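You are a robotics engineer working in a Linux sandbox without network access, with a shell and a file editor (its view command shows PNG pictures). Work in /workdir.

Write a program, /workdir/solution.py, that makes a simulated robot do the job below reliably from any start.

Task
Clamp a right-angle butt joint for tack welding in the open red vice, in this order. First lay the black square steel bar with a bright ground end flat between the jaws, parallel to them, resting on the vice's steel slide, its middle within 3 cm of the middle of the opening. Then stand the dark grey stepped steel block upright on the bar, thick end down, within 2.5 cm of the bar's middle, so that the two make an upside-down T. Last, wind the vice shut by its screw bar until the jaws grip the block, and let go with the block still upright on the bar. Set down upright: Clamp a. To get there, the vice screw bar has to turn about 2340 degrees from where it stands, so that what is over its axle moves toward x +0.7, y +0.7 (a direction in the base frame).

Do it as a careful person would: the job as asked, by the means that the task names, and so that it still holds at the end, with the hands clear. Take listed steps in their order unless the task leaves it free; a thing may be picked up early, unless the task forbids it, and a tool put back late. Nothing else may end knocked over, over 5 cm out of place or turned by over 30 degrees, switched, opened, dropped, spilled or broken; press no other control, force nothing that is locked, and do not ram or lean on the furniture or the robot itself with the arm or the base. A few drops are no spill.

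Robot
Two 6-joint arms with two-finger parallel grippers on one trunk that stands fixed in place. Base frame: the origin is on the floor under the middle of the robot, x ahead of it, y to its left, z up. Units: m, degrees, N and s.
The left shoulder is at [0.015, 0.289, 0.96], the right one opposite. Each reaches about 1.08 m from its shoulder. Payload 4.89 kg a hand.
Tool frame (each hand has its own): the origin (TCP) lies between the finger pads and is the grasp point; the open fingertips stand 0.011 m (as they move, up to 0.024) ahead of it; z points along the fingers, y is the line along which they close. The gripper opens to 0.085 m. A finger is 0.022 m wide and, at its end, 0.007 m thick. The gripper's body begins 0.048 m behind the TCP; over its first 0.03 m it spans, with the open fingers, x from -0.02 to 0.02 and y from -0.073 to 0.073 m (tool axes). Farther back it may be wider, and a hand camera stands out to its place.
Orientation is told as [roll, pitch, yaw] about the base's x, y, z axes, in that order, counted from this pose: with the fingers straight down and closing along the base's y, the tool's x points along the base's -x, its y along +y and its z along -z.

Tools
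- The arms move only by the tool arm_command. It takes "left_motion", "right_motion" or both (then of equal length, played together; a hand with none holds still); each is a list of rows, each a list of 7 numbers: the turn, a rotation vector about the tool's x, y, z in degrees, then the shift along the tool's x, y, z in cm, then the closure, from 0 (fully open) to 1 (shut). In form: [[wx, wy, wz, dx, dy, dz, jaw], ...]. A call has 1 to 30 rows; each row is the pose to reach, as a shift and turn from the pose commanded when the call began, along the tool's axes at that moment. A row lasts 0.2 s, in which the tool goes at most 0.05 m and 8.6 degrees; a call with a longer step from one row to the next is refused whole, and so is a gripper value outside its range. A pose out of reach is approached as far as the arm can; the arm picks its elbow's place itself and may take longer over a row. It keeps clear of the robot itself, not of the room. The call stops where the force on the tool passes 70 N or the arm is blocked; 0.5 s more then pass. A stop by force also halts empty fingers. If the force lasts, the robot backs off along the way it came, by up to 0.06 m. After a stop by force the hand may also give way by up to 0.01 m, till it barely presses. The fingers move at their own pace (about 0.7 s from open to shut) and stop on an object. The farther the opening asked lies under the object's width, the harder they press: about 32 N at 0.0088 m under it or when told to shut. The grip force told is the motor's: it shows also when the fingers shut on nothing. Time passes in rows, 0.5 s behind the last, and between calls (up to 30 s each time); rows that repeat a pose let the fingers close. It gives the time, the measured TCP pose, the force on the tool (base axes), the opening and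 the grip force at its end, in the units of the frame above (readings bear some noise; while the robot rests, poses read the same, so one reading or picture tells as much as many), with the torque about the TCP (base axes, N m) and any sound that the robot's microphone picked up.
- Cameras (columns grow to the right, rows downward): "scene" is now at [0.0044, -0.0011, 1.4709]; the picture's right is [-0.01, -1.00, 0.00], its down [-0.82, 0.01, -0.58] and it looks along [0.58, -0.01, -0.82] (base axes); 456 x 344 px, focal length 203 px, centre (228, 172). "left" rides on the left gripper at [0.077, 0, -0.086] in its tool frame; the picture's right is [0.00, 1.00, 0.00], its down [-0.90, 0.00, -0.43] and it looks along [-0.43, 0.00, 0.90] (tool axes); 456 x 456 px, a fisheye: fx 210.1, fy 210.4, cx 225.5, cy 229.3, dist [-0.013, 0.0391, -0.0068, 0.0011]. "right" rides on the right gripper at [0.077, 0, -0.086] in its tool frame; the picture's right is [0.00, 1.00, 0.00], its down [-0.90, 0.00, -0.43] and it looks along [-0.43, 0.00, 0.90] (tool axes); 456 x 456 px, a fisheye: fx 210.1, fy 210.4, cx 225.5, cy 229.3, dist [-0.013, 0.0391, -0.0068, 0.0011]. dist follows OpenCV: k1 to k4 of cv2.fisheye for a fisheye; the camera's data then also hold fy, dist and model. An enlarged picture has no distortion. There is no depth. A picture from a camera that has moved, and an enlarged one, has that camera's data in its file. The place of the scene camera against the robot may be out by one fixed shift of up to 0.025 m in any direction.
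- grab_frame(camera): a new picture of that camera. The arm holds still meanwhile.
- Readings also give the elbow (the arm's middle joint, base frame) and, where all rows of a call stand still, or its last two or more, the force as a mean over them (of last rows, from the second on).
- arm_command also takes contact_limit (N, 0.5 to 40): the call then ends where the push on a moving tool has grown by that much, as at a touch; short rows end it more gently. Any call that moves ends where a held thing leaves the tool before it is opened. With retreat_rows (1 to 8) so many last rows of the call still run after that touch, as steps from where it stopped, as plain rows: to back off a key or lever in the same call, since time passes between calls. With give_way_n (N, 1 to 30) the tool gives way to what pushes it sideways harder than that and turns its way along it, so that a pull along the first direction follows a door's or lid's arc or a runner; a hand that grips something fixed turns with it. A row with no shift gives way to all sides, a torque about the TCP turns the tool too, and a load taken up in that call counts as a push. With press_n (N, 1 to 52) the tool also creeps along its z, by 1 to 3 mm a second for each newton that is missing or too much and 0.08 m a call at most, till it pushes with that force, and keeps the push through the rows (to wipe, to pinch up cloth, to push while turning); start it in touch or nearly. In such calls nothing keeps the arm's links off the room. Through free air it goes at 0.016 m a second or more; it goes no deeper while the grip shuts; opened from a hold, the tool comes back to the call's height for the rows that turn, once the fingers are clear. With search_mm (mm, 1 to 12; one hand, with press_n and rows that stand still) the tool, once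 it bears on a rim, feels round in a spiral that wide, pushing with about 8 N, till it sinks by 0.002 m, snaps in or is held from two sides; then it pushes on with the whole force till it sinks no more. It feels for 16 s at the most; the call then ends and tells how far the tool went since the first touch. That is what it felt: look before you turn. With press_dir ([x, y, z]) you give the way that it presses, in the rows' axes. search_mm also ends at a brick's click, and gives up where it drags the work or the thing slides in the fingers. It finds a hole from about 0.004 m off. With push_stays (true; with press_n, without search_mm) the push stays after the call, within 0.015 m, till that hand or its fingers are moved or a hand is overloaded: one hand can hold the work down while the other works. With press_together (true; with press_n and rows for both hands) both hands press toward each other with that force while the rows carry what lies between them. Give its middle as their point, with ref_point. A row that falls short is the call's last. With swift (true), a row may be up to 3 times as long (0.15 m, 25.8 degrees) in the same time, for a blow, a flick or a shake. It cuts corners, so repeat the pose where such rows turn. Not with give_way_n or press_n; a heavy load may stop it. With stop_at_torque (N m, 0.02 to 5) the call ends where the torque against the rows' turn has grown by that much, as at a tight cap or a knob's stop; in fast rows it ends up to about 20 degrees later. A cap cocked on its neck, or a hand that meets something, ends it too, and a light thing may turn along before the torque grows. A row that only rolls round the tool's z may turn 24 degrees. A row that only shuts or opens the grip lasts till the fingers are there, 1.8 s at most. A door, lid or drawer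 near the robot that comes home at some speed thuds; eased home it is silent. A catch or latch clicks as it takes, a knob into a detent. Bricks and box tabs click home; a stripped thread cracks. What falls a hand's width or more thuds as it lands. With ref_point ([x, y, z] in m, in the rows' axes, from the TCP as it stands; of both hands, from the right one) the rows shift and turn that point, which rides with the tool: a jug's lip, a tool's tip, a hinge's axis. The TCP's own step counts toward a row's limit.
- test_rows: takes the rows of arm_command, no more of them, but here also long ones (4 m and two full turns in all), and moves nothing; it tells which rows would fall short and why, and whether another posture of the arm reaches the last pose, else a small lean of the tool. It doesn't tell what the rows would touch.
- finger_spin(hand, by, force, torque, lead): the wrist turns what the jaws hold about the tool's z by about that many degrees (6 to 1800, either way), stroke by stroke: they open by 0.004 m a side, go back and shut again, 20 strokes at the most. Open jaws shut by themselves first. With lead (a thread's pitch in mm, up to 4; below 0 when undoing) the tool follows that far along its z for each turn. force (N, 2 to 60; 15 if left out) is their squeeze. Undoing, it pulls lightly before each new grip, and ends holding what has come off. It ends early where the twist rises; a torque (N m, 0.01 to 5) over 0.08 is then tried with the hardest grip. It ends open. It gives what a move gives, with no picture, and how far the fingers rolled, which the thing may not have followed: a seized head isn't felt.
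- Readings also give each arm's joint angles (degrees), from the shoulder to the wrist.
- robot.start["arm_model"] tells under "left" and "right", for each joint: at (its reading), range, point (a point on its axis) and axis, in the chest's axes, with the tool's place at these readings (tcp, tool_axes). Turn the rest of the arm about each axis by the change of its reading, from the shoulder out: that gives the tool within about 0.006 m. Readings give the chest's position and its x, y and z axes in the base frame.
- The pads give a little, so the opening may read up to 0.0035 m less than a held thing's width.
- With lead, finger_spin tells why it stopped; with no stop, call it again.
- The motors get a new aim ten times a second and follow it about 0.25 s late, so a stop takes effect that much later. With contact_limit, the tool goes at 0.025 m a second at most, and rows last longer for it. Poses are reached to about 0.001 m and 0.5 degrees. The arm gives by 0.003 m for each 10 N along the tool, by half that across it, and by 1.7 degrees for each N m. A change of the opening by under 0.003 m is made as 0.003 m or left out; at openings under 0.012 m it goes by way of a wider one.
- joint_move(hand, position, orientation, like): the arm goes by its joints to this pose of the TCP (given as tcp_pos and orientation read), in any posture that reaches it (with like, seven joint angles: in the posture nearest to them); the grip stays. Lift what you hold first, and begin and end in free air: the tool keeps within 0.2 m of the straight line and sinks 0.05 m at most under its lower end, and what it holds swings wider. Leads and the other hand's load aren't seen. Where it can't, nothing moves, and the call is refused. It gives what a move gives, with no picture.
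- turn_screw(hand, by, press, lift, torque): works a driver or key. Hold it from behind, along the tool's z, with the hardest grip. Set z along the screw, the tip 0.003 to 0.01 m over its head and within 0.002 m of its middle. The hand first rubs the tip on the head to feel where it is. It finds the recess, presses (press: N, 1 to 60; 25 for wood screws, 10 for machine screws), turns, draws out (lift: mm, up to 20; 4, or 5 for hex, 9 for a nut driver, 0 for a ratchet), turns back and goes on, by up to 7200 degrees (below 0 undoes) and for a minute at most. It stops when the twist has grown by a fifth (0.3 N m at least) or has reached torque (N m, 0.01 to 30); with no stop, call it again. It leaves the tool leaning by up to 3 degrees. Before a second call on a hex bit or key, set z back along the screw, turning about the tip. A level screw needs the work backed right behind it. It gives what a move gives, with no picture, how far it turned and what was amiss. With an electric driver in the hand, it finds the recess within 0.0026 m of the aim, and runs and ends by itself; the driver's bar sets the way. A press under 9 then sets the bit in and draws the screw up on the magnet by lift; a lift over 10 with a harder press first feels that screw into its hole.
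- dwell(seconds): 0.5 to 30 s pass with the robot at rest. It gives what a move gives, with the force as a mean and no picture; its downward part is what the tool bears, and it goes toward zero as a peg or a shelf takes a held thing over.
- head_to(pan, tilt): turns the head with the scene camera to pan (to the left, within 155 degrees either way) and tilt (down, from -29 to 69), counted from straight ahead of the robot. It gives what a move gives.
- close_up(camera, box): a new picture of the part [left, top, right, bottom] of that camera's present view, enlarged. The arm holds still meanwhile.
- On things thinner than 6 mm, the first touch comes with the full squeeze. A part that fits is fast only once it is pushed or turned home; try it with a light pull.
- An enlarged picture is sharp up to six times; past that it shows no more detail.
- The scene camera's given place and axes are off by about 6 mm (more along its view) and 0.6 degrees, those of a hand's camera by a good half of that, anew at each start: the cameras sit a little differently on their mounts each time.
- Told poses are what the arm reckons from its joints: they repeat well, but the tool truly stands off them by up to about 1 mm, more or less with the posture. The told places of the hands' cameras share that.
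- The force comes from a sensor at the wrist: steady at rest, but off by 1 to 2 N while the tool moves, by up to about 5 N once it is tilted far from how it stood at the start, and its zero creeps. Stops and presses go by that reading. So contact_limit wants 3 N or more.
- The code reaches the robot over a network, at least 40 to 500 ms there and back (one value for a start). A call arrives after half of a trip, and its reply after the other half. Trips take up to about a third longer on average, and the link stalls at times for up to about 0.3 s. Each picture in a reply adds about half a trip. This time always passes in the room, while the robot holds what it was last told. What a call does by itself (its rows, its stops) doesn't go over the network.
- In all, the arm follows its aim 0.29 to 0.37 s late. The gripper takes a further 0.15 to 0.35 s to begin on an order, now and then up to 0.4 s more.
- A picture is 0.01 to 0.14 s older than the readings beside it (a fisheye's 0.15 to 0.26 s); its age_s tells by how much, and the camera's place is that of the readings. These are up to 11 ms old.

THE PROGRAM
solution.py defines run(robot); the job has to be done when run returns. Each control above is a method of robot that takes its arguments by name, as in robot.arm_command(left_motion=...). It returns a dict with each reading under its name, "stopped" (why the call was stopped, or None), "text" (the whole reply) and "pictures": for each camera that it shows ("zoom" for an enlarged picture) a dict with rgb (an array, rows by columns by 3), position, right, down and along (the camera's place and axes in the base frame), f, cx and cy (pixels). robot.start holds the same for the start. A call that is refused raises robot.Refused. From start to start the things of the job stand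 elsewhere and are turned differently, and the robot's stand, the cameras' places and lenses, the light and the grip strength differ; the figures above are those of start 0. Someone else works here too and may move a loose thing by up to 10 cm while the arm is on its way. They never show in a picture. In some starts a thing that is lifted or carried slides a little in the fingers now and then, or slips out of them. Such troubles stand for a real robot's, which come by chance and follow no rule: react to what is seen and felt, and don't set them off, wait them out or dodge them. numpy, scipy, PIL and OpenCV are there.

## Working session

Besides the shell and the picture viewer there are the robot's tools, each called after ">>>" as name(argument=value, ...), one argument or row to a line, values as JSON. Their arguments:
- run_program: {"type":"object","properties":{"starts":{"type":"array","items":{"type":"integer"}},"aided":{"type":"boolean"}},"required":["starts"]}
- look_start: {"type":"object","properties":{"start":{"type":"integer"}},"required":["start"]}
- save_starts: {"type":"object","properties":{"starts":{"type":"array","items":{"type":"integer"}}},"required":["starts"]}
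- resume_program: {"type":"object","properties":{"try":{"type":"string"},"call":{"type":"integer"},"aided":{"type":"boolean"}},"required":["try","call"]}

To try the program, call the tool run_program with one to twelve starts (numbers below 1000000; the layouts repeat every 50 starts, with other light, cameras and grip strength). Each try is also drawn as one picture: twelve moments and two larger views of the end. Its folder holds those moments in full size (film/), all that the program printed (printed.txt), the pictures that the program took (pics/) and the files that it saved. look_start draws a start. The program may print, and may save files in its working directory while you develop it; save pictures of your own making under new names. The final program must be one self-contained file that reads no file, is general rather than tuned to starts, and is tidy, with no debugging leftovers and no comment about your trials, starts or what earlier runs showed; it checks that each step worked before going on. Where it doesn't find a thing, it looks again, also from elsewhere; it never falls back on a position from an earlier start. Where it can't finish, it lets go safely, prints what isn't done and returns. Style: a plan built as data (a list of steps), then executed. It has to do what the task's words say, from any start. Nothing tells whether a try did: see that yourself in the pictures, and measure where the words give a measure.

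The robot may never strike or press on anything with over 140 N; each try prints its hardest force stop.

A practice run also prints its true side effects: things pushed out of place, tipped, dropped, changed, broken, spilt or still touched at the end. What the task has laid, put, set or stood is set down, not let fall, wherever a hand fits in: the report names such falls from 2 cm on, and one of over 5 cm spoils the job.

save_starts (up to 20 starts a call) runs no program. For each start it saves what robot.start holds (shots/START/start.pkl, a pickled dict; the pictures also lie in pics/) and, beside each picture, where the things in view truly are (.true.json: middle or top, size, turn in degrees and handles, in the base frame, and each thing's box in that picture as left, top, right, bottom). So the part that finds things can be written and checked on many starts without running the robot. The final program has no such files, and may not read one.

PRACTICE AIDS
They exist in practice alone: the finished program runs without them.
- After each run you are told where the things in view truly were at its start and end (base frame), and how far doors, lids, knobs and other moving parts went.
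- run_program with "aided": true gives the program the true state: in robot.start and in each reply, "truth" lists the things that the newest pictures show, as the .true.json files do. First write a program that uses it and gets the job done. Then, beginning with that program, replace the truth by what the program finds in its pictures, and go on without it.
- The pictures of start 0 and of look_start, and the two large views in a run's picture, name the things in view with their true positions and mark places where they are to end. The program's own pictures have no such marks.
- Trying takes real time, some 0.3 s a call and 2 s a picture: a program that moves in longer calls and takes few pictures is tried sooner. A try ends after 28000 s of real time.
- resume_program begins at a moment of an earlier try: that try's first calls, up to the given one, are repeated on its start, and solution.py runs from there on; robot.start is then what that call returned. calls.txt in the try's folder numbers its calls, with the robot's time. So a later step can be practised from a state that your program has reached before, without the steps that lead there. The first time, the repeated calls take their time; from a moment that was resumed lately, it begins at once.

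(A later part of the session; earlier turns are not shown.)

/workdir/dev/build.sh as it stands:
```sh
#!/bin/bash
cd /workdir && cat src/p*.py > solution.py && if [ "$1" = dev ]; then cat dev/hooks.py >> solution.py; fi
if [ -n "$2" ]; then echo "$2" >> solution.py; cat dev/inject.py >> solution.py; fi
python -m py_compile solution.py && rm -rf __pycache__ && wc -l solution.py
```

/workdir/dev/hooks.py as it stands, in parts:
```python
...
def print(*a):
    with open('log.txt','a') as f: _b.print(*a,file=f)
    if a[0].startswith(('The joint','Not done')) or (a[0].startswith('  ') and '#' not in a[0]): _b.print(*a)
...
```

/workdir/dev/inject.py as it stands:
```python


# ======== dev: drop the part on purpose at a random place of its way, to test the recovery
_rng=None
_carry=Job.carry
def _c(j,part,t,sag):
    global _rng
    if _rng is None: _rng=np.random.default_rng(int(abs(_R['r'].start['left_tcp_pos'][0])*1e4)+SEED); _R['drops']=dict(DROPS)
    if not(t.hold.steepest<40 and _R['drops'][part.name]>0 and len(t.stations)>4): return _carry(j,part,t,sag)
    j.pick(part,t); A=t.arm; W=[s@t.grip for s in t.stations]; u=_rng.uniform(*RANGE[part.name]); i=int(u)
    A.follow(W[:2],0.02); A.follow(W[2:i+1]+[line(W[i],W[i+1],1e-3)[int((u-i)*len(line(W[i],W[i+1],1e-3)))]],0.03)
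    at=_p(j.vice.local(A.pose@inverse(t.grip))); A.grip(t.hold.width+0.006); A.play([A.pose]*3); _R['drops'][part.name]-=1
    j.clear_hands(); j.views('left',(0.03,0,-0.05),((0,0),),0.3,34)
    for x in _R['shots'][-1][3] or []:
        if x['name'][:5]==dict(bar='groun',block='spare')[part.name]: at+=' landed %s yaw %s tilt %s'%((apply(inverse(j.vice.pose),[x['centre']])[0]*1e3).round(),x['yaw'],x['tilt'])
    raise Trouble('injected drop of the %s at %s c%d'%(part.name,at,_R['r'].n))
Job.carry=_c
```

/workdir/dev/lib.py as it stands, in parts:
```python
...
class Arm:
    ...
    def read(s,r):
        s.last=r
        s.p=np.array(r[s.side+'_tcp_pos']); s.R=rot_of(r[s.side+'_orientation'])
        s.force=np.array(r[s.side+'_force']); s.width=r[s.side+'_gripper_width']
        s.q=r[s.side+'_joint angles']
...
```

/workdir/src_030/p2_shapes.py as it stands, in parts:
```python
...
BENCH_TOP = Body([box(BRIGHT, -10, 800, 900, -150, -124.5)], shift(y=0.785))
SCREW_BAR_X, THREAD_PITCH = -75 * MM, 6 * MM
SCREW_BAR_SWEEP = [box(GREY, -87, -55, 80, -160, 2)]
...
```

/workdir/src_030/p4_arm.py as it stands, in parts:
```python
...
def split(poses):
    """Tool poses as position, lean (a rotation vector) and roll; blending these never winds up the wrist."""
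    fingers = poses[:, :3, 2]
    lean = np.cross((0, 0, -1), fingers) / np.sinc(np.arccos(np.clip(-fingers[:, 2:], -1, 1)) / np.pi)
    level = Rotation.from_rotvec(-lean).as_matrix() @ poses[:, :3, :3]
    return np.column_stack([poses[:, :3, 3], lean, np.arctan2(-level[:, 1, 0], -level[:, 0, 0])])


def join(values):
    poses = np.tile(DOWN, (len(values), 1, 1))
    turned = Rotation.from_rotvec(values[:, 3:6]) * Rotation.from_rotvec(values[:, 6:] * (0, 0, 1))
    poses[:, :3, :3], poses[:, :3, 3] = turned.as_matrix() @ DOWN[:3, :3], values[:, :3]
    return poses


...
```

```bash
cd /workdir; python - <<'E'
import glob,re
for d in sorted(glob.glob('runs/02[5-9]_*')+glob.glob('runs/030_*')):
    try: L=open(d+'/log.txt').read().splitlines()
    except: continue
    cur=None
    for i,l in enumerate(L):
        if 'plan block' in l and 'none' not in l: cur=l
        if l.startswith('stand the block'): st=True
        m=re.search(r'lower (-?[\d.]+)',l)
        if m and cur and re.search(r'goal\(-',cur):
            nxt=[x for x in L[i:i+14] if 'inspect' in x or 'stray' in x][:2]
            print(d[5:],cur.split('plan block')[1][:32],'low',m.group(1),'|',' '.join(x.split('{')[-1][-75:] for x in nxt[:1]))
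            cur=None
E
```

```text
025_start100  left h-30 lean0 hold(0,36,0,t0) low 0.8 | 'bar': '(-53.0,-0.2,-46.6 h90 t1)', 'block': '(-51.1,-0.8,13.0 h1 t0)'}
025_start101  left h-64 lean0 hold(0,36,0,t0) low 5.8 | 'bar': '(-52.2,1.1,-46.9 h-90 t0)', 'block': '(-50.9,2.5,13.4 h-179 t0)'}
025_start102  left h-41 lean0 hold(0,36,0,t0) low 0.9 | 'bar': '(-52.1,0.7,-46.3 h90 t1)', 'block': '(-50.7,0.9,13.7 h-179 t0)'}
025_start103  left h-80 lean0 hold(0,36,0,t0) low 5.0 | 'bar': '(-53.5,-0.6,-46.5 h-90 t1)', 'block': '(-49.8,-1.1,13.2 h1 t0)'}
025_start104  left h-2 lean0 hold(0,36,0,t0)  low 3.7 | 'bar': '(-53.5,0.0,-46.1 h90 t0)', 'block': '(-50.9,-1.1,13.1 h1 t0)'}
025_start105  left h88 lean0 hold(0,36,0,t0)  low 3.6 | 'bar': '(-50.5,0.7,-47.0 h89 t1)', 'block': '(-49.5,0.4,12.6 h1 t0)'}
025_start106  right h49 lean16 hold(0,36,0,t0 low 3.8 | 'bar': '(-50.4,-0.4,-47.1 h89 t1)', 'block': '(-50.6,-1.3,13.3 h-179 t0)'}
025_start107  left h-21 lean8 hold(0,36,0,t0) low 0.7 | 'bar': '(-52.9,0.2,-46.8 h-90 t0)', 'block': '(-50.2,0.7,13.8 h-180 t1)'}
025_start108  right h-14 lean0 hold(0,36,0,t0 low 0.9 | 'bar': '(-51.8,0.6,-46.2 h90 t1)', 'block': '(-50.0,-1.1,13.2 h1 t0)'}
025_start109  left h-23 lean0 hold(0,36,0,t0) low 0.6 | 'bar': '(-52.6,-0.1,-46.3 h89 t1)', 'block': '(-50.8,0.4,13.6 h-179 t0)'}
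025_start122  left h20 lean8 hold(0,36,0,t0)  low 3.6 | 'bar': '(-51.4,-0.1,-46.3 h-90 t0)', 'block': '(-51.1,-0.0,14.1 h-179 t0)'}
025_start138  left h66 lean0 hold(0,36,0,t0)  low 0.2 | 'bar': '(-52.9,0.1,-46.5 h90 t1)', 'block': '(-50.9,1.0,12.7 h1 t0)'}
027_start111  left h73 lean0 hold(0,36,0,t0)  low 3.5 | 'bar': '(-51.8,0.3,-46.7 h90 t0)', 'block': '(-49.8,-0.1,12.3 h1 t0)'}
027_start112  left h56 lean35 hold(0,36,0,t0) low 8.2 | 'bar': '(-54.3,0.3,-46.8 h90 t1)', 'block': '(-48.2,1.0,12.9 h1 t0)'}
027_start113  left h18 lean0 hold(0,36,0,t0)  low 1.1 | 'bar': '(-52.1,-0.1,-47.0 h89 t1)', 'block': '(-50.0,-0.2,13.2 h2 t0)'}
027_start114  left h-53 lean0 hold(0,36,0,t0) low 35.1 | 'bar': '(-51.4,-0.1,-46.6 h90 t0)', 'block': '(-52.7,-0.2,13.7 h-180 t0)'}
027_start115  left h15 lean0 hold(0,36,0,t0)  low 5.7 | 'bar': '(-53.7,0.5,-46.5 h-89 t1)', 'block': '(-50.9,0.7,13.0 h1 t0)'}
027_start116  left h-41 lean25 hold(0,36,0,t0 low 4.3 | 'bar': '(-51.7,0.3,-47.2 h89 t1)', 'block': '(-47.3,1.2,12.6 h1 t0)'}
027_start117  left h24 lean0 hold(0,36,0,t0)  low 0.7 | 'bar': '(-51.5,0.2,-46.8 h90 t1)', 'block': '(-49.7,-0.7,13.1 h1 t0)'}
027_start118  left h14 lean16 hold(0,36,0,t0) low 1.2 | 'bar': '(-52.0,0.4,-45.5 h89 t1)', 'block': '(-50.7,-0.4,14.1 h-179 t0)'}
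027_start119  left h84 lean0 hold(0,36,0,t0)  low 26.7 | 'bar': '(-53.7,-0.2,-45.5 h89 t0)', 'block': '(-51.0,-0.1,14.1 h-179 t0)'}
027_start120  left h37 lean0 hold(0,36,0,t0)  low 12.6 | 'bar': '(-50.4,-0.5,-46.2 h89 t1)', 'block': '(-52.2,-0.5,13.6 h-179 t0)'}
027_start121  left h68 lean0 hold(0,36,0,t0)  low 0.4 | 'bar': '(-50.4,0.3,-46.3 h90 t1)', 'block': '(-51.4,1.5,13.8 h-179 t1)'}
027_start123  left h-174 lean0 hold(0,36,0,t0 low 0.0 | 'bar': '(-51.8,1.1,-47.3 h-89 t1)', 'block': '(-48.6,2.1,12.9 h1 t0)'}
029_start124  left h78 lean16 hold(0,36,0,t0) low 30.7 | 'bar': '(-54.1,-0.5,-48.3 h90 t1)'}
029_start124  right h117 lean0 hold(0,36,0,t0 low 5.8 | 'bar': '(-54.5,-0.9,-47.4 h91 t1)', 'block': '(-48.5,-1.3,12.9 h-178 t0)'}
029_start125  right h145 lean0 hold(0,36,0,t0 low 0.7 | 'bar': '(-52.7,0.5,-46.5 h90 t1)', 'block': '(-51.5,0.1,13.5 h-179 t0)'}
029_start126  left h59 lean0 hold(0,36,0,t0)  low 0.3 | 'bar': '(-53.1,0.6,-46.8 h90 t1)', 'block': '(-51.1,-0.2,12.6 h1 t0)'}
029_start127  right h122 lean0 hold(0,36,0,t0 low 0.4 | 'bar': '(-51.7,-0.0,-47.0 h90 t2)', 'block': '(-48.1,-0.4,13.0 h-178 t0)'}
029_start128  right h-18 lean0 hold(0,36,0,t0 low 5.6 | 'bar': '(-52.4,0.5,-46.7 h89 t1)', 'block': '(-50.2,0.2,12.4 h1 t0)'}
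029_start129  right h-78 lean0 hold(0,36,0,t0 low 1.1 | 'bar': '(-52.8,0.0,-46.4 h90 t1)', 'block': '(-50.3,-1.1,12.8 h1 t0)'}
029_start130  right h134 lean0 hold(0,36,0,t0 low 5.1 | 'bar': '(-53.2,-0.6,-46.9 h89 t2)', 'block': '(-49.4,-1.1,12.4 h2 t0)'}
029_start131  right h132 lean8 hold(0,36,0,t0 low 1.0 | 'bar': '(-51.8,-0.2,-47.2 h90 t1)', 'block': '(-50.9,-0.2,13.1 h-179 t0)'}
029_start132  right h113 lean0 hold(0,36,0,t0 low 1.0 | 'bar': '(-51.0,0.2,-46.6 h90 t1)', 'block': '(-49.2,-0.0,13.6 h-178 t0)'}
029_start133  right h-27 lean0 hold(0,36,0,t0 low 7.9 | 'bar': '(-52.5,0.7,-45.7 h90 t1)', 'block': '(-50.2,0.8,14.0 h1 t0)'}
029_start134  left h68 lean8 hold(0,36,0,t0)  low 9.7 | 'bar': '(-51.3,-0.1,-46.5 h90 t1)', 'block': '(-50.6,1.3,13.2 h-178 t0)'}
029_start135  left h-21 lean16 hold(0,36,0,t0 low 3.6 | 'bar': '(-53.3,-0.6,-47.2 h89 t1)', 'block': '(-50.3,-1.2,13.2 h-178 t0)'}
030_start136  right h111 lean8 hold(0,36,0,t0 low 0.0 | 'bar': '(-52.8,0.2,-46.2 h90 t1)', 'block': '(-52.2,-0.2,13.2 h-179 t1)'}
030_start137  left h-52 lean8 hold(0,36,0,t0) low 8.0 | 'bar': '(-51.8,0.7,-46.9 h89 t1)', 'block': '(-50.6,2.0,13.7 h-179 t1)'}
030_start139  right h0 lean0 hold(0,36,0,t0)  low 1.4 | 'bar': '(-53.5,0.2,-45.1 h90 t1)', 'block': '(-49.6,0.7,13.9 h-179 t1)'}
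030_start150  right h-33 lean0 hold(0,36,0,t0 low 1.3 | 'bar': '(-52.2,-0.8,-47.0 h89 t1)', 'block': '(-49.6,0.1,12.7 h1 t0)'}
030_start156  right h49 lean0 hold(0,36,0,t0) low 0.0 | 'bar': '(-50.2,0.9,-46.9 h90 t1)', 'block': '(-50.2,1.2,13.2 h-179 t0)'}
030_start158  right h-15 lean0 hold(0,36,0,t0 low 0.5 | 'bar': '(-51.9,-0.2,-46.5 h-90 t0)', 'block': '(-50.9,-0.7,13.2 h1 t0)'}
030_start162  right h54 lean0 hold(0,36,0,t0) low 0.8 | 'bar': '(-50.8,0.2,-46.1 h91 t1)', 'block': '(-49.7,0.2,13.4 h2 t0)'}
030_start168  right h149 lean0 hold(0,36,0,t0 low 35.5 | 'bar': '(-53.0,0.3,-46.9 h90 t1)'}
030_start168  right h-180 lean0 hold(0,36,0,t low 32.7 | 'bar': '(-52.9,0.1,-46.4 h90 t1)', 'block': '(-50.8,-1.5,14.2 h-178 t0)'}
030_start172  left h20 lean8 hold(0,36,0,t0)  low 33.8 | 'bar': '(-51.5,0.2,-46.1 h-90 t1)', 'block': '(-53.2,1.2,14.1 h-179 t0)'}
030_start174  right h33 lean0 hold(0,36,0,t0) low 0.4 | 'bar': '(-50.7,-0.2,-46.6 h90 t1)', 'block': '(-50.4,0.8,13.9 h-179 t0)'}
030_start185  right h144 lean0 hold(0,36,0,t0 low 32.3 | 'bar': '(-50.8,-0.3,-46.2 h-90 t1)', 'block': '(-52.3,-1.1,13.6 h-179 t0)'}
030_start188  right h66 lean0 hold(0,36,0,t0) low 0.3 | 'bar': '(-52.7,0.2,-46.5 h89 t1)', 'block': '(-50.4,1.3,13.2 h1 t0)'}
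```

```bash
cd /workdir; dev/build.sh; awk 'length>120{print FILENAME": "FNR}' solution.py; python -m pyflakes solution.py 2>&1 | head; python - <<'E'
import ast,re,collections
src=open('/workdir/solution.py').read(); t=ast.parse(src)
names=collections.Counter(re.findall(r'[A-Za-z_]\w*',src))
defs=set()
for n in ast.walk(t):
    if isinstance(n,(ast.FunctionDef,ast.ClassDef)): defs.add(n.name)
    if isinstance(n,ast.Name) and isinstance(n.ctx,ast.Store): defs.add(n.id)
    if isinstance(n,ast.Attribute) and isinstance(n.ctx,ast.Store): defs.add(n.attr)
    if isinstance(n,ast.alias): defs.add(n.asname or n.name)
print([d for d in defs if names[d]<2])
for f in ast.walk(t):
    if isinstance(f,ast.FunctionDef):
        st={n.id for n in ast.walk(f) if isinstance(n,ast.Name) and isinstance(n.ctx,ast.Store)}|{a.arg for a in f.args.args}
        ld={n.id for n in ast.walk(f) if isinstance(n,ast.Name) and isinstance(n.ctx,ast.Load)}
        u=st-ld-{'_','self'}
        if u: print(f.name,u)
print(re.findall(r'.*(?:open\(|pickle|truth|trial|debug).*',src))
E
dev/build.sh dev
```

```text
1417 solution.py
python3.13: No module named pyflakes
['SCREW_BAR_X']
[]
1484 solution.py
```

```bash
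cd /workdir; sed -i 's/^SCREW_BAR_X, THREAD_PITCH = -75 \* MM, 6 \* MM$/THREAD_PITCH = 6 * MM/' src/p2_shapes.py; diff -r src src_030; dev/build.sh dev
```

```text
diff -r src/p2_shapes.py src_030/p2_shapes.py
18c18
< THREAD_PITCH = 6 * MM
---
> SCREW_BAR_X, THREAD_PITCH = -75 * MM, 6 * MM
1484 solution.py
```

>>> run_program(
  starts=[151,152,153,154,155,157,159,160,161,163,164,165],
)

```text
start 151: the program ran to its end; ended at 594 s after 301 calls; force stops 0; side effects: none; picture: runs/031_start151/film.png
truly, at the start (base frame, m): ground steel billet middle [0.77, -0.214, 0.736], turned -45.0 degrees; vice jaw middle [0.509, -0.042, 0.79], slid to 0.07 (shut 0.0, open 0.08); spare clamp jaw middle [0.812, 0.048, 0.763], turned 72.0 degrees; vice screw bar middle [0.456, 0.011, 0.766], turned to 4200.0 degrees (shut 0.0, open 200.0); current dial middle [0.811, -0.372, 0.83], turned to 0.0 degrees (shut 0.0, open 180.0); welder power switch middle [0.881, -0.301, 0.83], turned to 0.0 degrees (shut 0.0, open 90.0); hand welding shield middle [0.99, -0.495, 1.039], turned -135.0 degrees
truly, at the end (base frame, m): ground steel billet middle [0.55, -0.083, 0.798], turned -46.0 degrees; vice jaw middle [0.537, -0.071, 0.79], slid to 0.0295 (shut 0.0, open 0.08); spare clamp jaw middle [0.547, -0.079, 0.858], turned 135.0 degrees; vice screw bar middle [0.485, -0.018, 0.766], turned to 1771.7 degrees (shut 0.0, open 200.0)
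truly, parts that move: vice jaw slides from 0 (shut) to 80 (open) mm: 70 at the start, 29.5 to 70 on the way, 29.5 at the end; vice screw bar turns from 0 (shut) to 200 (open) degrees: 4200 at the start, 1771.7 to 4200 on the way, 1771.7 at the end; current dial turns from 0 (shut) to 180 (open) degrees: 0 at the start, 0 to 0 on the way, 0 at the end; welder power switch turns from 0 (shut) to 90 (open) degrees: 0 at the start, 0 to 0 on the way, 0 at the end; welding tool arm slides from 0 (shut) to 68 (open) mm: -0 at the start, -0 to -0 on the way, -0 at the end; welding arm outer link turns from 0 (shut) to -200 (open) degrees: 0 at the start, 0 to 0 on the way, 0 at the end; torch trigger slides from 0 (shut) to 6 (open) mm: -0 at the start, -0 to -0 on the way, -0 at the end
  the bar is not where it was seen
  stopped in row 10 (right hand): the held thing left the tool; the commanded pose is now the measured one
  stopped in row 1 (right hand): the held thing left the tool; the commanded pose is now the measured one
The joint is clamped.

start 152: the program ran to its end; ended at 460 s after 200 calls; force stops 0; side effects: none; picture: runs/031_start152/film.png
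truly, at the start (base frame, m): ground steel billet middle [0.906, -0.077, 0.736], turned -45.0 degrees; vice jaw middle [0.509, -0.042, 0.79], slid to 0.07 (shut 0.0, open 0.08); spare clamp jaw middle [0.857, 0.074, 0.763], turned 94.0 degrees; vice screw bar middle [0.456, 0.011, 0.766], turned to 4200.0 degrees (shut 0.0, open 200.0); current dial middle [0.811, -0.372, 0.83], turned to 0.0 degrees (shut 0.0, open 180.0); welder power switch middle [0.881, -0.301, 0.83], turned to 0.0 degrees (shut 0.0, open 90.0)
truly, at the end (base frame, m): ground steel billet middle [0.55, -0.083, 0.798], turned -46.0 degrees; vice jaw middle [0.537, -0.071, 0.79], slid to 0.0295 (shut 0.0, open 0.08); spare clamp jaw middle [0.546, -0.08, 0.858], turned 135.0 degrees; vice screw bar middle [0.485, -0.018, 0.766], turned to 1769.6 degrees (shut 0.0, open 200.0)
truly, parts that move: vice jaw slides from 0 (shut) to 80 (open) mm: 70 at the start, 29.5 to 70 on the way, 29.5 at the end; vice screw bar turns from 0 (shut) to 200 (open) degrees: 4200 at the start, 1769.6 to 4200 on the way, 1769.6 at the end; current dial turns from 0 (shut) to 180 (open) degrees: 0 at the start, 0 to 0 on the way, 0 at the end; welder power switch turns from 0 (shut) to 90 (open) degrees: 0 at the start, 0 to 0 on the way, 0 at the end; welding tool arm slides from 0 (shut) to 68 (open) mm: -0 at the start, -0 to -0 on the way, -0 at the end; welding arm outer link turns from 0 (shut) to -200 (open) degrees: 0 at the start, 0 to 0 on the way, 0 at the end; torch trigger slides from 0 (shut) to 6 (open) mm: -0 at the start, -0 to -0 on the way, -0 at the end
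The joint is clamped.

start 153: the program ran to its end; ended at 666 s after 305 calls; force stops 0; side effects: none; picture: runs/031_start153/film.png
truly, at the start (base frame, m): ground steel billet middle [0.868, -0.12, 0.736], turned -45.0 degrees; vice jaw middle [0.544, -0.077, 0.79], slid to 0.07 (shut 0.0, open 0.08); spare clamp jaw middle [0.745, -0.039, 0.763], turned -128.0 degrees; vice screw bar middle [0.491, -0.025, 0.766], turned to 4200.0 degrees (shut 0.0, open 200.0); current dial middle [0.846, -0.407, 0.83], turned to 0.0 degrees (shut 0.0, open 180.0); welder power switch middle [0.916, -0.336, 0.83], turned to 0.0 degrees (shut 0.0, open 90.0); hand welding shield middle [1.025, -0.53, 1.039], turned -135.0 degrees
truly, at the end (base frame, m): ground steel billet middle [0.585, -0.117, 0.798], turned -46.0 degrees; vice jaw middle [0.573, -0.106, 0.79], slid to 0.0295 (shut 0.0, open 0.08); spare clamp jaw middle [0.582, -0.115, 0.858], turned -45.0 degrees; vice screw bar middle [0.52, -0.053, 0.766], turned to 1770.0 degrees (shut 0.0, open 200.0)
truly, parts that move: vice jaw slides from 0 (shut) to 80 (open) mm: 70 at the start, 29.5 to 70 on the way, 29.5 at the end; vice screw bar turns from 0 (shut) to 200 (open) degrees: 4200 at the start, 1770 to 4200 on the way, 1770 at the end; current dial turns from 0 (shut) to 180 (open) degrees: 0 at the start, 0 to 0 on the way, 0 at the end; welder power switch turns from 0 (shut) to 90 (open) degrees: 0 at the start, 0 to 0 on the way, 0 at the end; welding tool arm slides from 0 (shut) to 68 (open) mm: -0 at the start, -0 to -0 on the way, -0 at the end; welding arm outer link turns from 0 (shut) to -200 (open) degrees: 0 at the start, 0 to 0 on the way, 0 at the end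; torch trigger slides from 0 (shut) to 6 (open) mm: -0 at the start, -0 to -0 on the way, -0 at the end
  stopped in row 9 (right hand): the held thing left the tool; the commanded pose is now the measured one
  stopped in row 12 (right hand): the held thing left the tool; the commanded pose is now the measured one
The joint is clamped.

start 154: the program ran to its end; ended at 420 s after 203 calls; force stops 0; side effects: none; picture: runs/031_start154/film.png
truly, at the start (base frame, m): ground steel billet middle [0.906, -0.183, 0.736], turned -45.0 degrees; vice jaw middle [0.509, -0.113, 0.79], slid to 0.07 (shut 0.0, open 0.08); spare clamp jaw middle [0.829, 0.023, 0.763], turned -87.0 degrees; vice screw bar middle [0.456, -0.06, 0.766], turned to 4200.0 degrees (shut 0.0, open 200.0); current dial middle [0.811, -0.443, 0.83], turned to 0.0 degrees (shut 0.0, open 180.0); welder power switch middle [0.881, -0.372, 0.83], turned to 0.0 degrees (shut 0.0, open 90.0)
truly, at the end (base frame, m): ground steel billet middle [0.549, -0.154, 0.798], turned -45.0 degrees; vice jaw middle [0.537, -0.141, 0.79], slid to 0.0295 (shut 0.0, open 0.08); spare clamp jaw middle [0.547, -0.151, 0.858], turned -45.0 degrees; vice screw bar middle [0.485, -0.089, 0.766], turned to 1770.8 degrees (shut 0.0, open 200.0)
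truly, parts that move: vice jaw slides from 0 (shut) to 80 (open) mm: 70 at the start, 29.5 to 70 on the way, 29.5 at the end; vice screw bar turns from 0 (shut) to 200 (open) degrees: 4200 at the start, 1770.8 to 4200 on the way, 1770.8 at the end; current dial turns from 0 (shut) to 180 (open) degrees: 0 at the start, 0 to 0 on the way, 0 at the end; welder power switch turns from 0 (shut) to 90 (open) degrees: 0 at the start, 0 to 0 on the way, 0 at the end; welding tool arm slides from 0 (shut) to 68 (open) mm: -0 at the start, -0 to -0 on the way, -0 at the end; welding arm outer link turns from 0 (shut) to -200 (open) degrees: 0 at the start, 0 to 0 on the way, 0 at the end; torch trigger slides from 0 (shut) to 6 (open) mm: -0 at the start, -0 to -0 on the way, -0 at the end
The joint is clamped.

start 155: the program ran to its end; ended at 607 s after 277 calls; force stops 0; side effects: none; picture: runs/031_start155/film.png
truly, at the start (base frame, m): ground steel billet middle [0.98, -0.074, 0.736], turned -45.0 degrees; vice jaw middle [0.509, -0.113, 0.79], slid to 0.07 (shut 0.0, open 0.08); spare clamp jaw middle [0.836, 0.097, 0.763], turned 43.0 degrees; vice screw bar middle [0.456, -0.06, 0.766], turned to 4200.0 degrees (shut 0.0, open 200.0); current dial middle [0.811, -0.443, 0.83], turned to 0.0 degrees (shut 0.0, open 180.0); welder power switch middle [0.881, -0.372, 0.83], turned to 0.0 degrees (shut 0.0, open 90.0)
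truly, at the end (base frame, m): ground steel billet middle [0.548, -0.153, 0.798], turned -45.0 degrees; vice jaw middle [0.537, -0.141, 0.79], slid to 0.0295 (shut 0.0, open 0.08); spare clamp jaw middle [0.546, -0.151, 0.858], turned -45.0 degrees; vice screw bar middle [0.485, -0.089, 0.766], turned to 1770.7 degrees (shut 0.0, open 200.0)
truly, parts that move: vice jaw slides from 0 (shut) to 80 (open) mm: 70 at the start, 29.5 to 70 on the way, 29.5 at the end; vice screw bar turns from 0 (shut) to 200 (open) degrees: 4200 at the start, 1770.7 to 4200 on the way, 1770.7 at the end; current dial turns from 0 (shut) to 180 (open) degrees: 0 at the start, 0 to 0 on the way, 0 at the end; welder power switch turns from 0 (shut) to 90 (open) degrees: 0 at the start, 0 to 0 on the way, 0 at the end; welding tool arm slides from 0 (shut) to 68 (open) mm: -0 at the start, -0 to -0 on the way, -0 at the end; welding arm outer link turns from 0 (shut) to -200 (open) degrees: 0 at the start, 0 to 0 on the way, 0 at the end; torch trigger slides from 0 (shut) to 6 (open) mm: -0 at the start, -0 to -0 on the way, -0 at the end
  stopped in row 7 (right hand): the held thing left the tool; the commanded pose is now the measured one
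The joint is clamped.

start 157: the program ran to its end; ended at 521 s after 244 calls; force stops 0; side effects: none; picture: runs/031_start157/film.png
truly, at the start (base frame, m): ground steel billet middle [0.763, -0.258, 0.736], turned -45.0 degrees; vice jaw middle [0.544, -0.077, 0.79], slid to 0.07 (shut 0.0, open 0.08); spare clamp jaw middle [0.952, 0.171, 0.763], turned 114.0 degrees; vice screw bar middle [0.491, -0.025, 0.766], turned to 4200.0 degrees (shut 0.0, open 200.0); current dial middle [0.846, -0.407, 0.83], turned to 0.0 degrees (shut 0.0, open 180.0); welder power switch middle [0.916, -0.336, 0.83], turned to 0.0 degrees (shut 0.0, open 90.0)
truly, at the end (base frame, m): ground steel billet middle [0.585, -0.118, 0.798], turned -45.0 degrees; vice jaw middle [0.573, -0.106, 0.79], slid to 0.0295 (shut 0.0, open 0.08); spare clamp jaw middle [0.582, -0.115, 0.858], turned 135.0 degrees; vice screw bar middle [0.52, -0.053, 0.766], turned to 1769.6 degrees (shut 0.0, open 200.0)
truly, parts that move: vice jaw slides from 0 (shut) to 80 (open) mm: 70 at the start, 29.5 to 70 on the way, 29.5 at the end; vice screw bar turns from 0 (shut) to 200 (open) degrees: 4200 at the start, 1769.6 to 4200 on the way, 1769.6 at the end; current dial turns from 0 (shut) to 180 (open) degrees: 0 at the start, 0 to 0 on the way, 0 at the end; welder power switch turns from 0 (shut) to 90 (open) degrees: 0 at the start, 0 to 0 on the way, 0 at the end; welding tool arm slides from 0 (shut) to 68 (open) mm: -0 at the start, -0 to -0 on the way, -0 at the end; welding arm outer link turns from 0 (shut) to -200 (open) degrees: 0 at the start, 0 to 0 on the way, 0 at the end; torch trigger slides from 0 (shut) to 6 (open) mm: -0 at the start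, -0 to -0 on the way, -0 at the end
  the bar is not where it was seen
The joint is clamped.

start 159: the program ran to its end; ended at 422 s after 201 calls; force stops 0; side effects: none; picture: runs/031_start159/film.png
truly, at the start (base frame, m): ground steel billet middle [0.716, -0.059, 0.736], turned -45.0 degrees; vice jaw middle [0.509, -0.042, 0.79], slid to 0.07 (shut 0.0, open 0.08); spare clamp jaw middle [0.781, 0.096, 0.763], turned 112.0 degrees; vice screw bar middle [0.456, 0.011, 0.766], turned to 4200.0 degrees (shut 0.0, open 200.0); current dial middle [0.811, -0.372, 0.83], turned to 0.0 degrees (shut 0.0, open 180.0); welder power switch middle [0.881, -0.301, 0.83], turned to 0.0 degrees (shut 0.0, open 90.0); hand welding shield middle [0.99, -0.495, 1.039], turned -135.0 degrees; welding tool arm middle [1.11, -0.163, 1.009], slid to -0.0 (shut 0.0, open 0.068)
truly, at the end (base frame, m): ground steel billet middle [0.551, -0.083, 0.798], turned -45.0 degrees; vice jaw middle [0.537, -0.071, 0.79], slid to 0.0295 (shut 0.0, open 0.08); spare clamp jaw middle [0.546, -0.081, 0.858], turned 135.0 degrees; vice screw bar middle [0.485, -0.018, 0.766], turned to 1771.5 degrees (shut 0.0, open 200.0)
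truly, parts that move: vice jaw slides from 0 (shut) to 80 (open) mm: 70 at the start, 29.5 to 70 on the way, 29.5 at the end; vice screw bar turns from 0 (shut) to 200 (open) degrees: 4200 at the start, 1771.5 to 4200 on the way, 1771.5 at the end; current dial turns from 0 (shut) to 180 (open) degrees: 0 at the start, 0 to 0 on the way, 0 at the end; welder power switch turns from 0 (shut) to 90 (open) degrees: 0 at the start, 0 to 0 on the way, 0 at the end; welding tool arm slides from 0 (shut) to 68 (open) mm: -0 at the start, -0 to -0 on the way, -0 at the end; welding arm outer link turns from 0 (shut) to -200 (open) degrees: 0 at the start, 0 to 0 on the way, 0 at the end; torch trigger slides from 0 (shut) to 6 (open) mm: -0 at the start, -0 to -0 on the way, -0 at the end
The joint is clamped.

start 160: the program ran to its end; ended at 1244 s after 605 calls; force stops 0; side effects: none; picture: runs/031_start160/film.png
truly, at the start (base frame, m): ground steel billet middle [0.762, -0.178, 0.736], turned -45.0 degrees; vice jaw middle [0.473, -0.077, 0.79], slid to 0.07 (shut 0.0, open 0.08); spare clamp jaw middle [0.655, -0.027, 0.763], turned -165.0 degrees; vice screw bar middle [0.421, -0.025, 0.766], turned to 4200.0 degrees (shut 0.0, open 200.0); current dial middle [0.775, -0.407, 0.83], turned to 0.0 degrees (shut 0.0, open 180.0); welder power switch middle [0.846, -0.336, 0.83], turned to 0.0 degrees (shut 0.0, open 90.0); hand welding shield middle [0.955, -0.53, 1.039], turned -135.0 degrees
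truly, at the end (base frame, m): ground steel billet middle [0.514, -0.117, 0.798], turned 135.0 degrees; vice jaw middle [0.502, -0.106, 0.79], slid to 0.0295 (shut 0.0, open 0.08); spare clamp jaw middle [0.512, -0.115, 0.858], turned 135.0 degrees; vice screw bar middle [0.449, -0.053, 0.766], turned to 1771.6 degrees (shut 0.0, open 200.0)
truly, parts that move: vice jaw slides from 0 (shut) to 80 (open) mm: 70 at the start, 29.5 to 70 on the way, 29.5 at the end; vice screw bar turns from 0 (shut) to 200 (open) degrees: 4200 at the start, 1771.6 to 4200 on the way, 1771.6 at the end; current dial turns from 0 (shut) to 180 (open) degrees: 0 at the start, 0 to 0 on the way, 0 at the end; welder power switch turns from 0 (shut) to 90 (open) degrees: 0 at the start, 0 to 0 on the way, 0 at the end; welding tool arm slides from 0 (shut) to 68 (open) mm: -0 at the start, -0 to -0 on the way, -0 at the end; welding arm outer link turns from 0 (shut) to -200 (open) degrees: 0 at the start, 0 to 0 on the way, 0 at the end; torch trigger slides from 0 (shut) to 6 (open) mm: -0 at the start, -0 to -0 on the way, -0 at the end
  stopped in row 9 (right hand): the held thing left the tool; the commanded pose is now the measured one
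  stopped in row 5 (right hand): the held thing left the tool; the commanded pose is now the measured one
  stopped in row 5 (right hand): the held thing left the tool; the commanded pose is now the measured one
  the bar lies with another side up than before
  the bar lies with another side up than before
  the bar lies with another side up than before
The joint is clamped.

start 161: the program ran to its end; ended at 667 s after 266 calls; force stops 0; side effects: none; picture: runs/031_start161/film.png
truly, at the start (base frame, m): ground steel billet middle [0.935, 0.057, 0.736], turned -45.0 degrees; vice jaw middle [0.509, -0.042, 0.79], slid to 0.07 (shut 0.0, open 0.08); spare clamp jaw middle [0.846, 0.062, 0.763], turned 30.0 degrees; vice screw bar middle [0.456, 0.011, 0.766], turned to 4200.0 degrees (shut 0.0, open 200.0); current dial middle [0.811, -0.372, 0.83], turned to 0.0 degrees (shut 0.0, open 180.0); welder power switch middle [0.881, -0.301, 0.83], turned to 0.0 degrees (shut 0.0, open 90.0)
truly, at the end (base frame, m): ground steel billet middle [0.549, -0.084, 0.798], turned -45.0 degrees; vice jaw middle [0.537, -0.071, 0.79], slid to 0.0295 (shut 0.0, open 0.08); spare clamp jaw middle [0.547, -0.08, 0.858], turned -45.0 degrees; vice screw bar middle [0.485, -0.018, 0.766], turned to 1770.0 degrees (shut 0.0, open 200.0)
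truly, parts that move: vice jaw slides from 0 (shut) to 80 (open) mm: 70 at the start, 29.5 to 70 on the way, 29.5 at the end; vice screw bar turns from 0 (shut) to 200 (open) degrees: 4200 at the start, 1770 to 4200 on the way, 1770 at the end; current dial turns from 0 (shut) to 180 (open) degrees: 0 at the start, 0 to 0 on the way, 0 at the end; welder power switch turns from 0 (shut) to 90 (open) degrees: 0 at the start, 0 to 0 on the way, 0 at the end; welding tool arm slides from 0 (shut) to 68 (open) mm: -0 at the start, -0 to -0 on the way, -0 at the end; welding arm outer link turns from 0 (shut) to -200 (open) degrees: 0 at the start, 0 to 0 on the way, 0 at the end; torch trigger slides from 0 (shut) to 6 (open) mm: -0 at the start, -0 to -0 on the way, -0 at the end
  the bar is not where it was seen
The joint is clamped.

start 163: the program ran to its end; ended at 1347 s after 714 calls; force stops 0; side effects: none; picture: runs/031_start163/film.png
truly, at the start (base frame, m): ground steel billet middle [0.932, -0.088, 0.736], turned -45.0 degrees; vice jaw middle [0.544, -0.077, 0.79], slid to 0.07 (shut 0.0, open 0.08); spare clamp jaw middle [0.904, 0.158, 0.763], turned -28.0 degrees; vice screw bar middle [0.491, -0.025, 0.766], turned to 4200.0 degrees (shut 0.0, open 200.0); current dial middle [0.846, -0.407, 0.83], turned to 0.0 degrees (shut 0.0, open 180.0); welder power switch middle [0.916, -0.337, 0.83], turned to 0.0 degrees (shut 0.0, open 90.0)
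truly, at the end (base frame, m): ground steel billet middle [0.586, -0.119, 0.798], turned 135.0 degrees; vice jaw middle [0.573, -0.106, 0.79], slid to 0.0295 (shut 0.0, open 0.08); spare clamp jaw middle [0.581, -0.116, 0.858], turned -45.0 degrees; vice screw bar middle [0.52, -0.053, 0.766], turned to 1769.1 degrees (shut 0.0, open 200.0)
truly, parts that move: vice jaw slides from 0 (shut) to 80 (open) mm: 70 at the start, 29.5 to 70 on the way, 29.5 at the end; vice screw bar turns from 0 (shut) to 200 (open) degrees: 4200 at the start, 1769.1 to 4200 on the way, 1769.1 at the end; current dial turns from 0 (shut) to 180 (open) degrees: 0 at the start, 0 to 0 on the way, 0 at the end; welder power switch turns from 0 (shut) to 90 (open) degrees: 0 at the start, 0 to 0 on the way, 0 at the end; welding tool arm slides from 0 (shut) to 68 (open) mm: -0 at the start, -0 to -0 on the way, -0 at the end; welding arm outer link turns from 0 (shut) to -200 (open) degrees: 0 at the start, 0 to 0 on the way, 0 at the end; torch trigger slides from 0 (shut) to 6 (open) mm: -0 at the start, -0 to -0 on the way, -0 at the end
  the bar is not where it was seen
  stopped in row 3 (right hand): the held thing left the tool; the commanded pose is now the measured one
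  stopped in row 9 (right hand): the held thing left the tool; the commanded pose is now the measured one
  the bar lies with another side up than before
  the bar lies with another side up than before
  stopped in row 8 (right hand): the held thing left the tool; the commanded pose is now the measured one
  the bar lies with another side up than before
  the bar lies with another side up than before
The joint is clamped.

start 164: the program ran to its end; ended at 405 s after 200 calls; force stops 0; side effects: none; picture: runs/031_start164/film.png
truly, at the start (base frame, m): ground steel billet middle [0.782, -0.058, 0.736], turned -45.0 degrees; vice jaw middle [0.544, -0.077, 0.79], slid to 0.07 (shut 0.0, open 0.08); spare clamp jaw middle [0.887, 0.142, 0.763], turned 82.0 degrees; vice screw bar middle [0.491, -0.025, 0.766], turned to 4200.0 degrees (shut 0.0, open 200.0); current dial middle [0.846, -0.407, 0.83], turned to 0.0 degrees (shut 0.0, open 180.0); welder power switch middle [0.916, -0.337, 0.83], turned to 0.0 degrees (shut 0.0, open 90.0); hand welding shield middle [1.025, -0.53, 1.039], turned -135.0 degrees
truly, at the end (base frame, m): ground steel billet middle [0.584, -0.118, 0.798], turned -45.0 degrees; vice jaw middle [0.573, -0.106, 0.79], slid to 0.0295 (shut 0.0, open 0.08); spare clamp jaw middle [0.582, -0.116, 0.858], turned 135.0 degrees; vice screw bar middle [0.52, -0.053, 0.766], turned to 1770.1 degrees (shut 0.0, open 200.0)
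truly, parts that move: vice jaw slides from 0 (shut) to 80 (open) mm: 70 at the start, 29.5 to 70 on the way, 29.5 at the end; vice screw bar turns from 0 (shut) to 200 (open) degrees: 4200 at the start, 1770.1 to 4200 on the way, 1770.1 at the end; current dial turns from 0 (shut) to 180 (open) degrees: 0 at the start, 0 to 0 on the way, 0 at the end; welder power switch turns from 0 (shut) to 90 (open) degrees: 0 at the start, 0 to 0 on the way, 0 at the end; welding tool arm slides from 0 (shut) to 68 (open) mm: -0 at the start, -0 to -0 on the way, -0 at the end; welding arm outer link turns from 0 (shut) to -200 (open) degrees: 0 at the start, 0 to 0 on the way, 0 at the end; torch trigger slides from 0 (shut) to 6 (open) mm: -0 at the start, -0 to -0 on the way, -0 at the end
The joint is clamped.

start 165: the program ran to its end; ended at 416 s after 200 calls; force stops 0; side effects: none; picture: runs/031_start165/film.png
truly, at the start (base frame, m): ground steel billet middle [0.801, -0.076, 0.736], turned -45.0 degrees; vice jaw middle [0.473, -0.077, 0.79], slid to 0.07 (shut 0.0, open 0.08); spare clamp jaw middle [0.913, 0.156, 0.763], turned -29.0 degrees; vice screw bar middle [0.421, -0.025, 0.766], turned to 4200.0 degrees (shut 0.0, open 200.0); current dial middle [0.775, -0.407, 0.83], turned to 0.0 degrees (shut 0.0, open 180.0); welder power switch middle [0.846, -0.336, 0.83], turned to 0.0 degrees (shut 0.0, open 90.0); hand welding shield middle [0.955, -0.53, 1.039], turned -135.0 degrees
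truly, at the end (base frame, m): ground steel billet middle [0.514, -0.118, 0.798], turned -45.0 degrees; vice jaw middle [0.502, -0.106, 0.79], slid to 0.0295 (shut 0.0, open 0.08); spare clamp jaw middle [0.512, -0.115, 0.858], turned -45.0 degrees; vice screw bar middle [0.449, -0.053, 0.766], turned to 1771.5 degrees (shut 0.0, open 200.0)
truly, parts that move: vice jaw slides from 0 (shut) to 80 (open) mm: 70 at the start, 29.5 to 70 on the way, 29.5 at the end; vice screw bar turns from 0 (shut) to 200 (open) degrees: 4200 at the start, 1771.5 to 4200 on the way, 1771.5 at the end; current dial turns from 0 (shut) to 180 (open) degrees: 0 at the start, 0 to 0 on the way, 0 at the end; welder power switch turns from 0 (shut) to 90 (open) degrees: 0 at the start, 0 to 0 on the way, 0 at the end; welding tool arm slides from 0 (shut) to 68 (open) mm: -0 at the start, -0 to -0 on the way, -0 at the end; welding arm outer link turns from 0 (shut) to -200 (open) degrees: 0 at the start, 0 to 0 on the way, 0 at the end; torch trigger slides from 0 (shut) to 6 (open) mm: -0 at the start, -0 to -0 on the way, -0 at the end
The joint is clamped.
```

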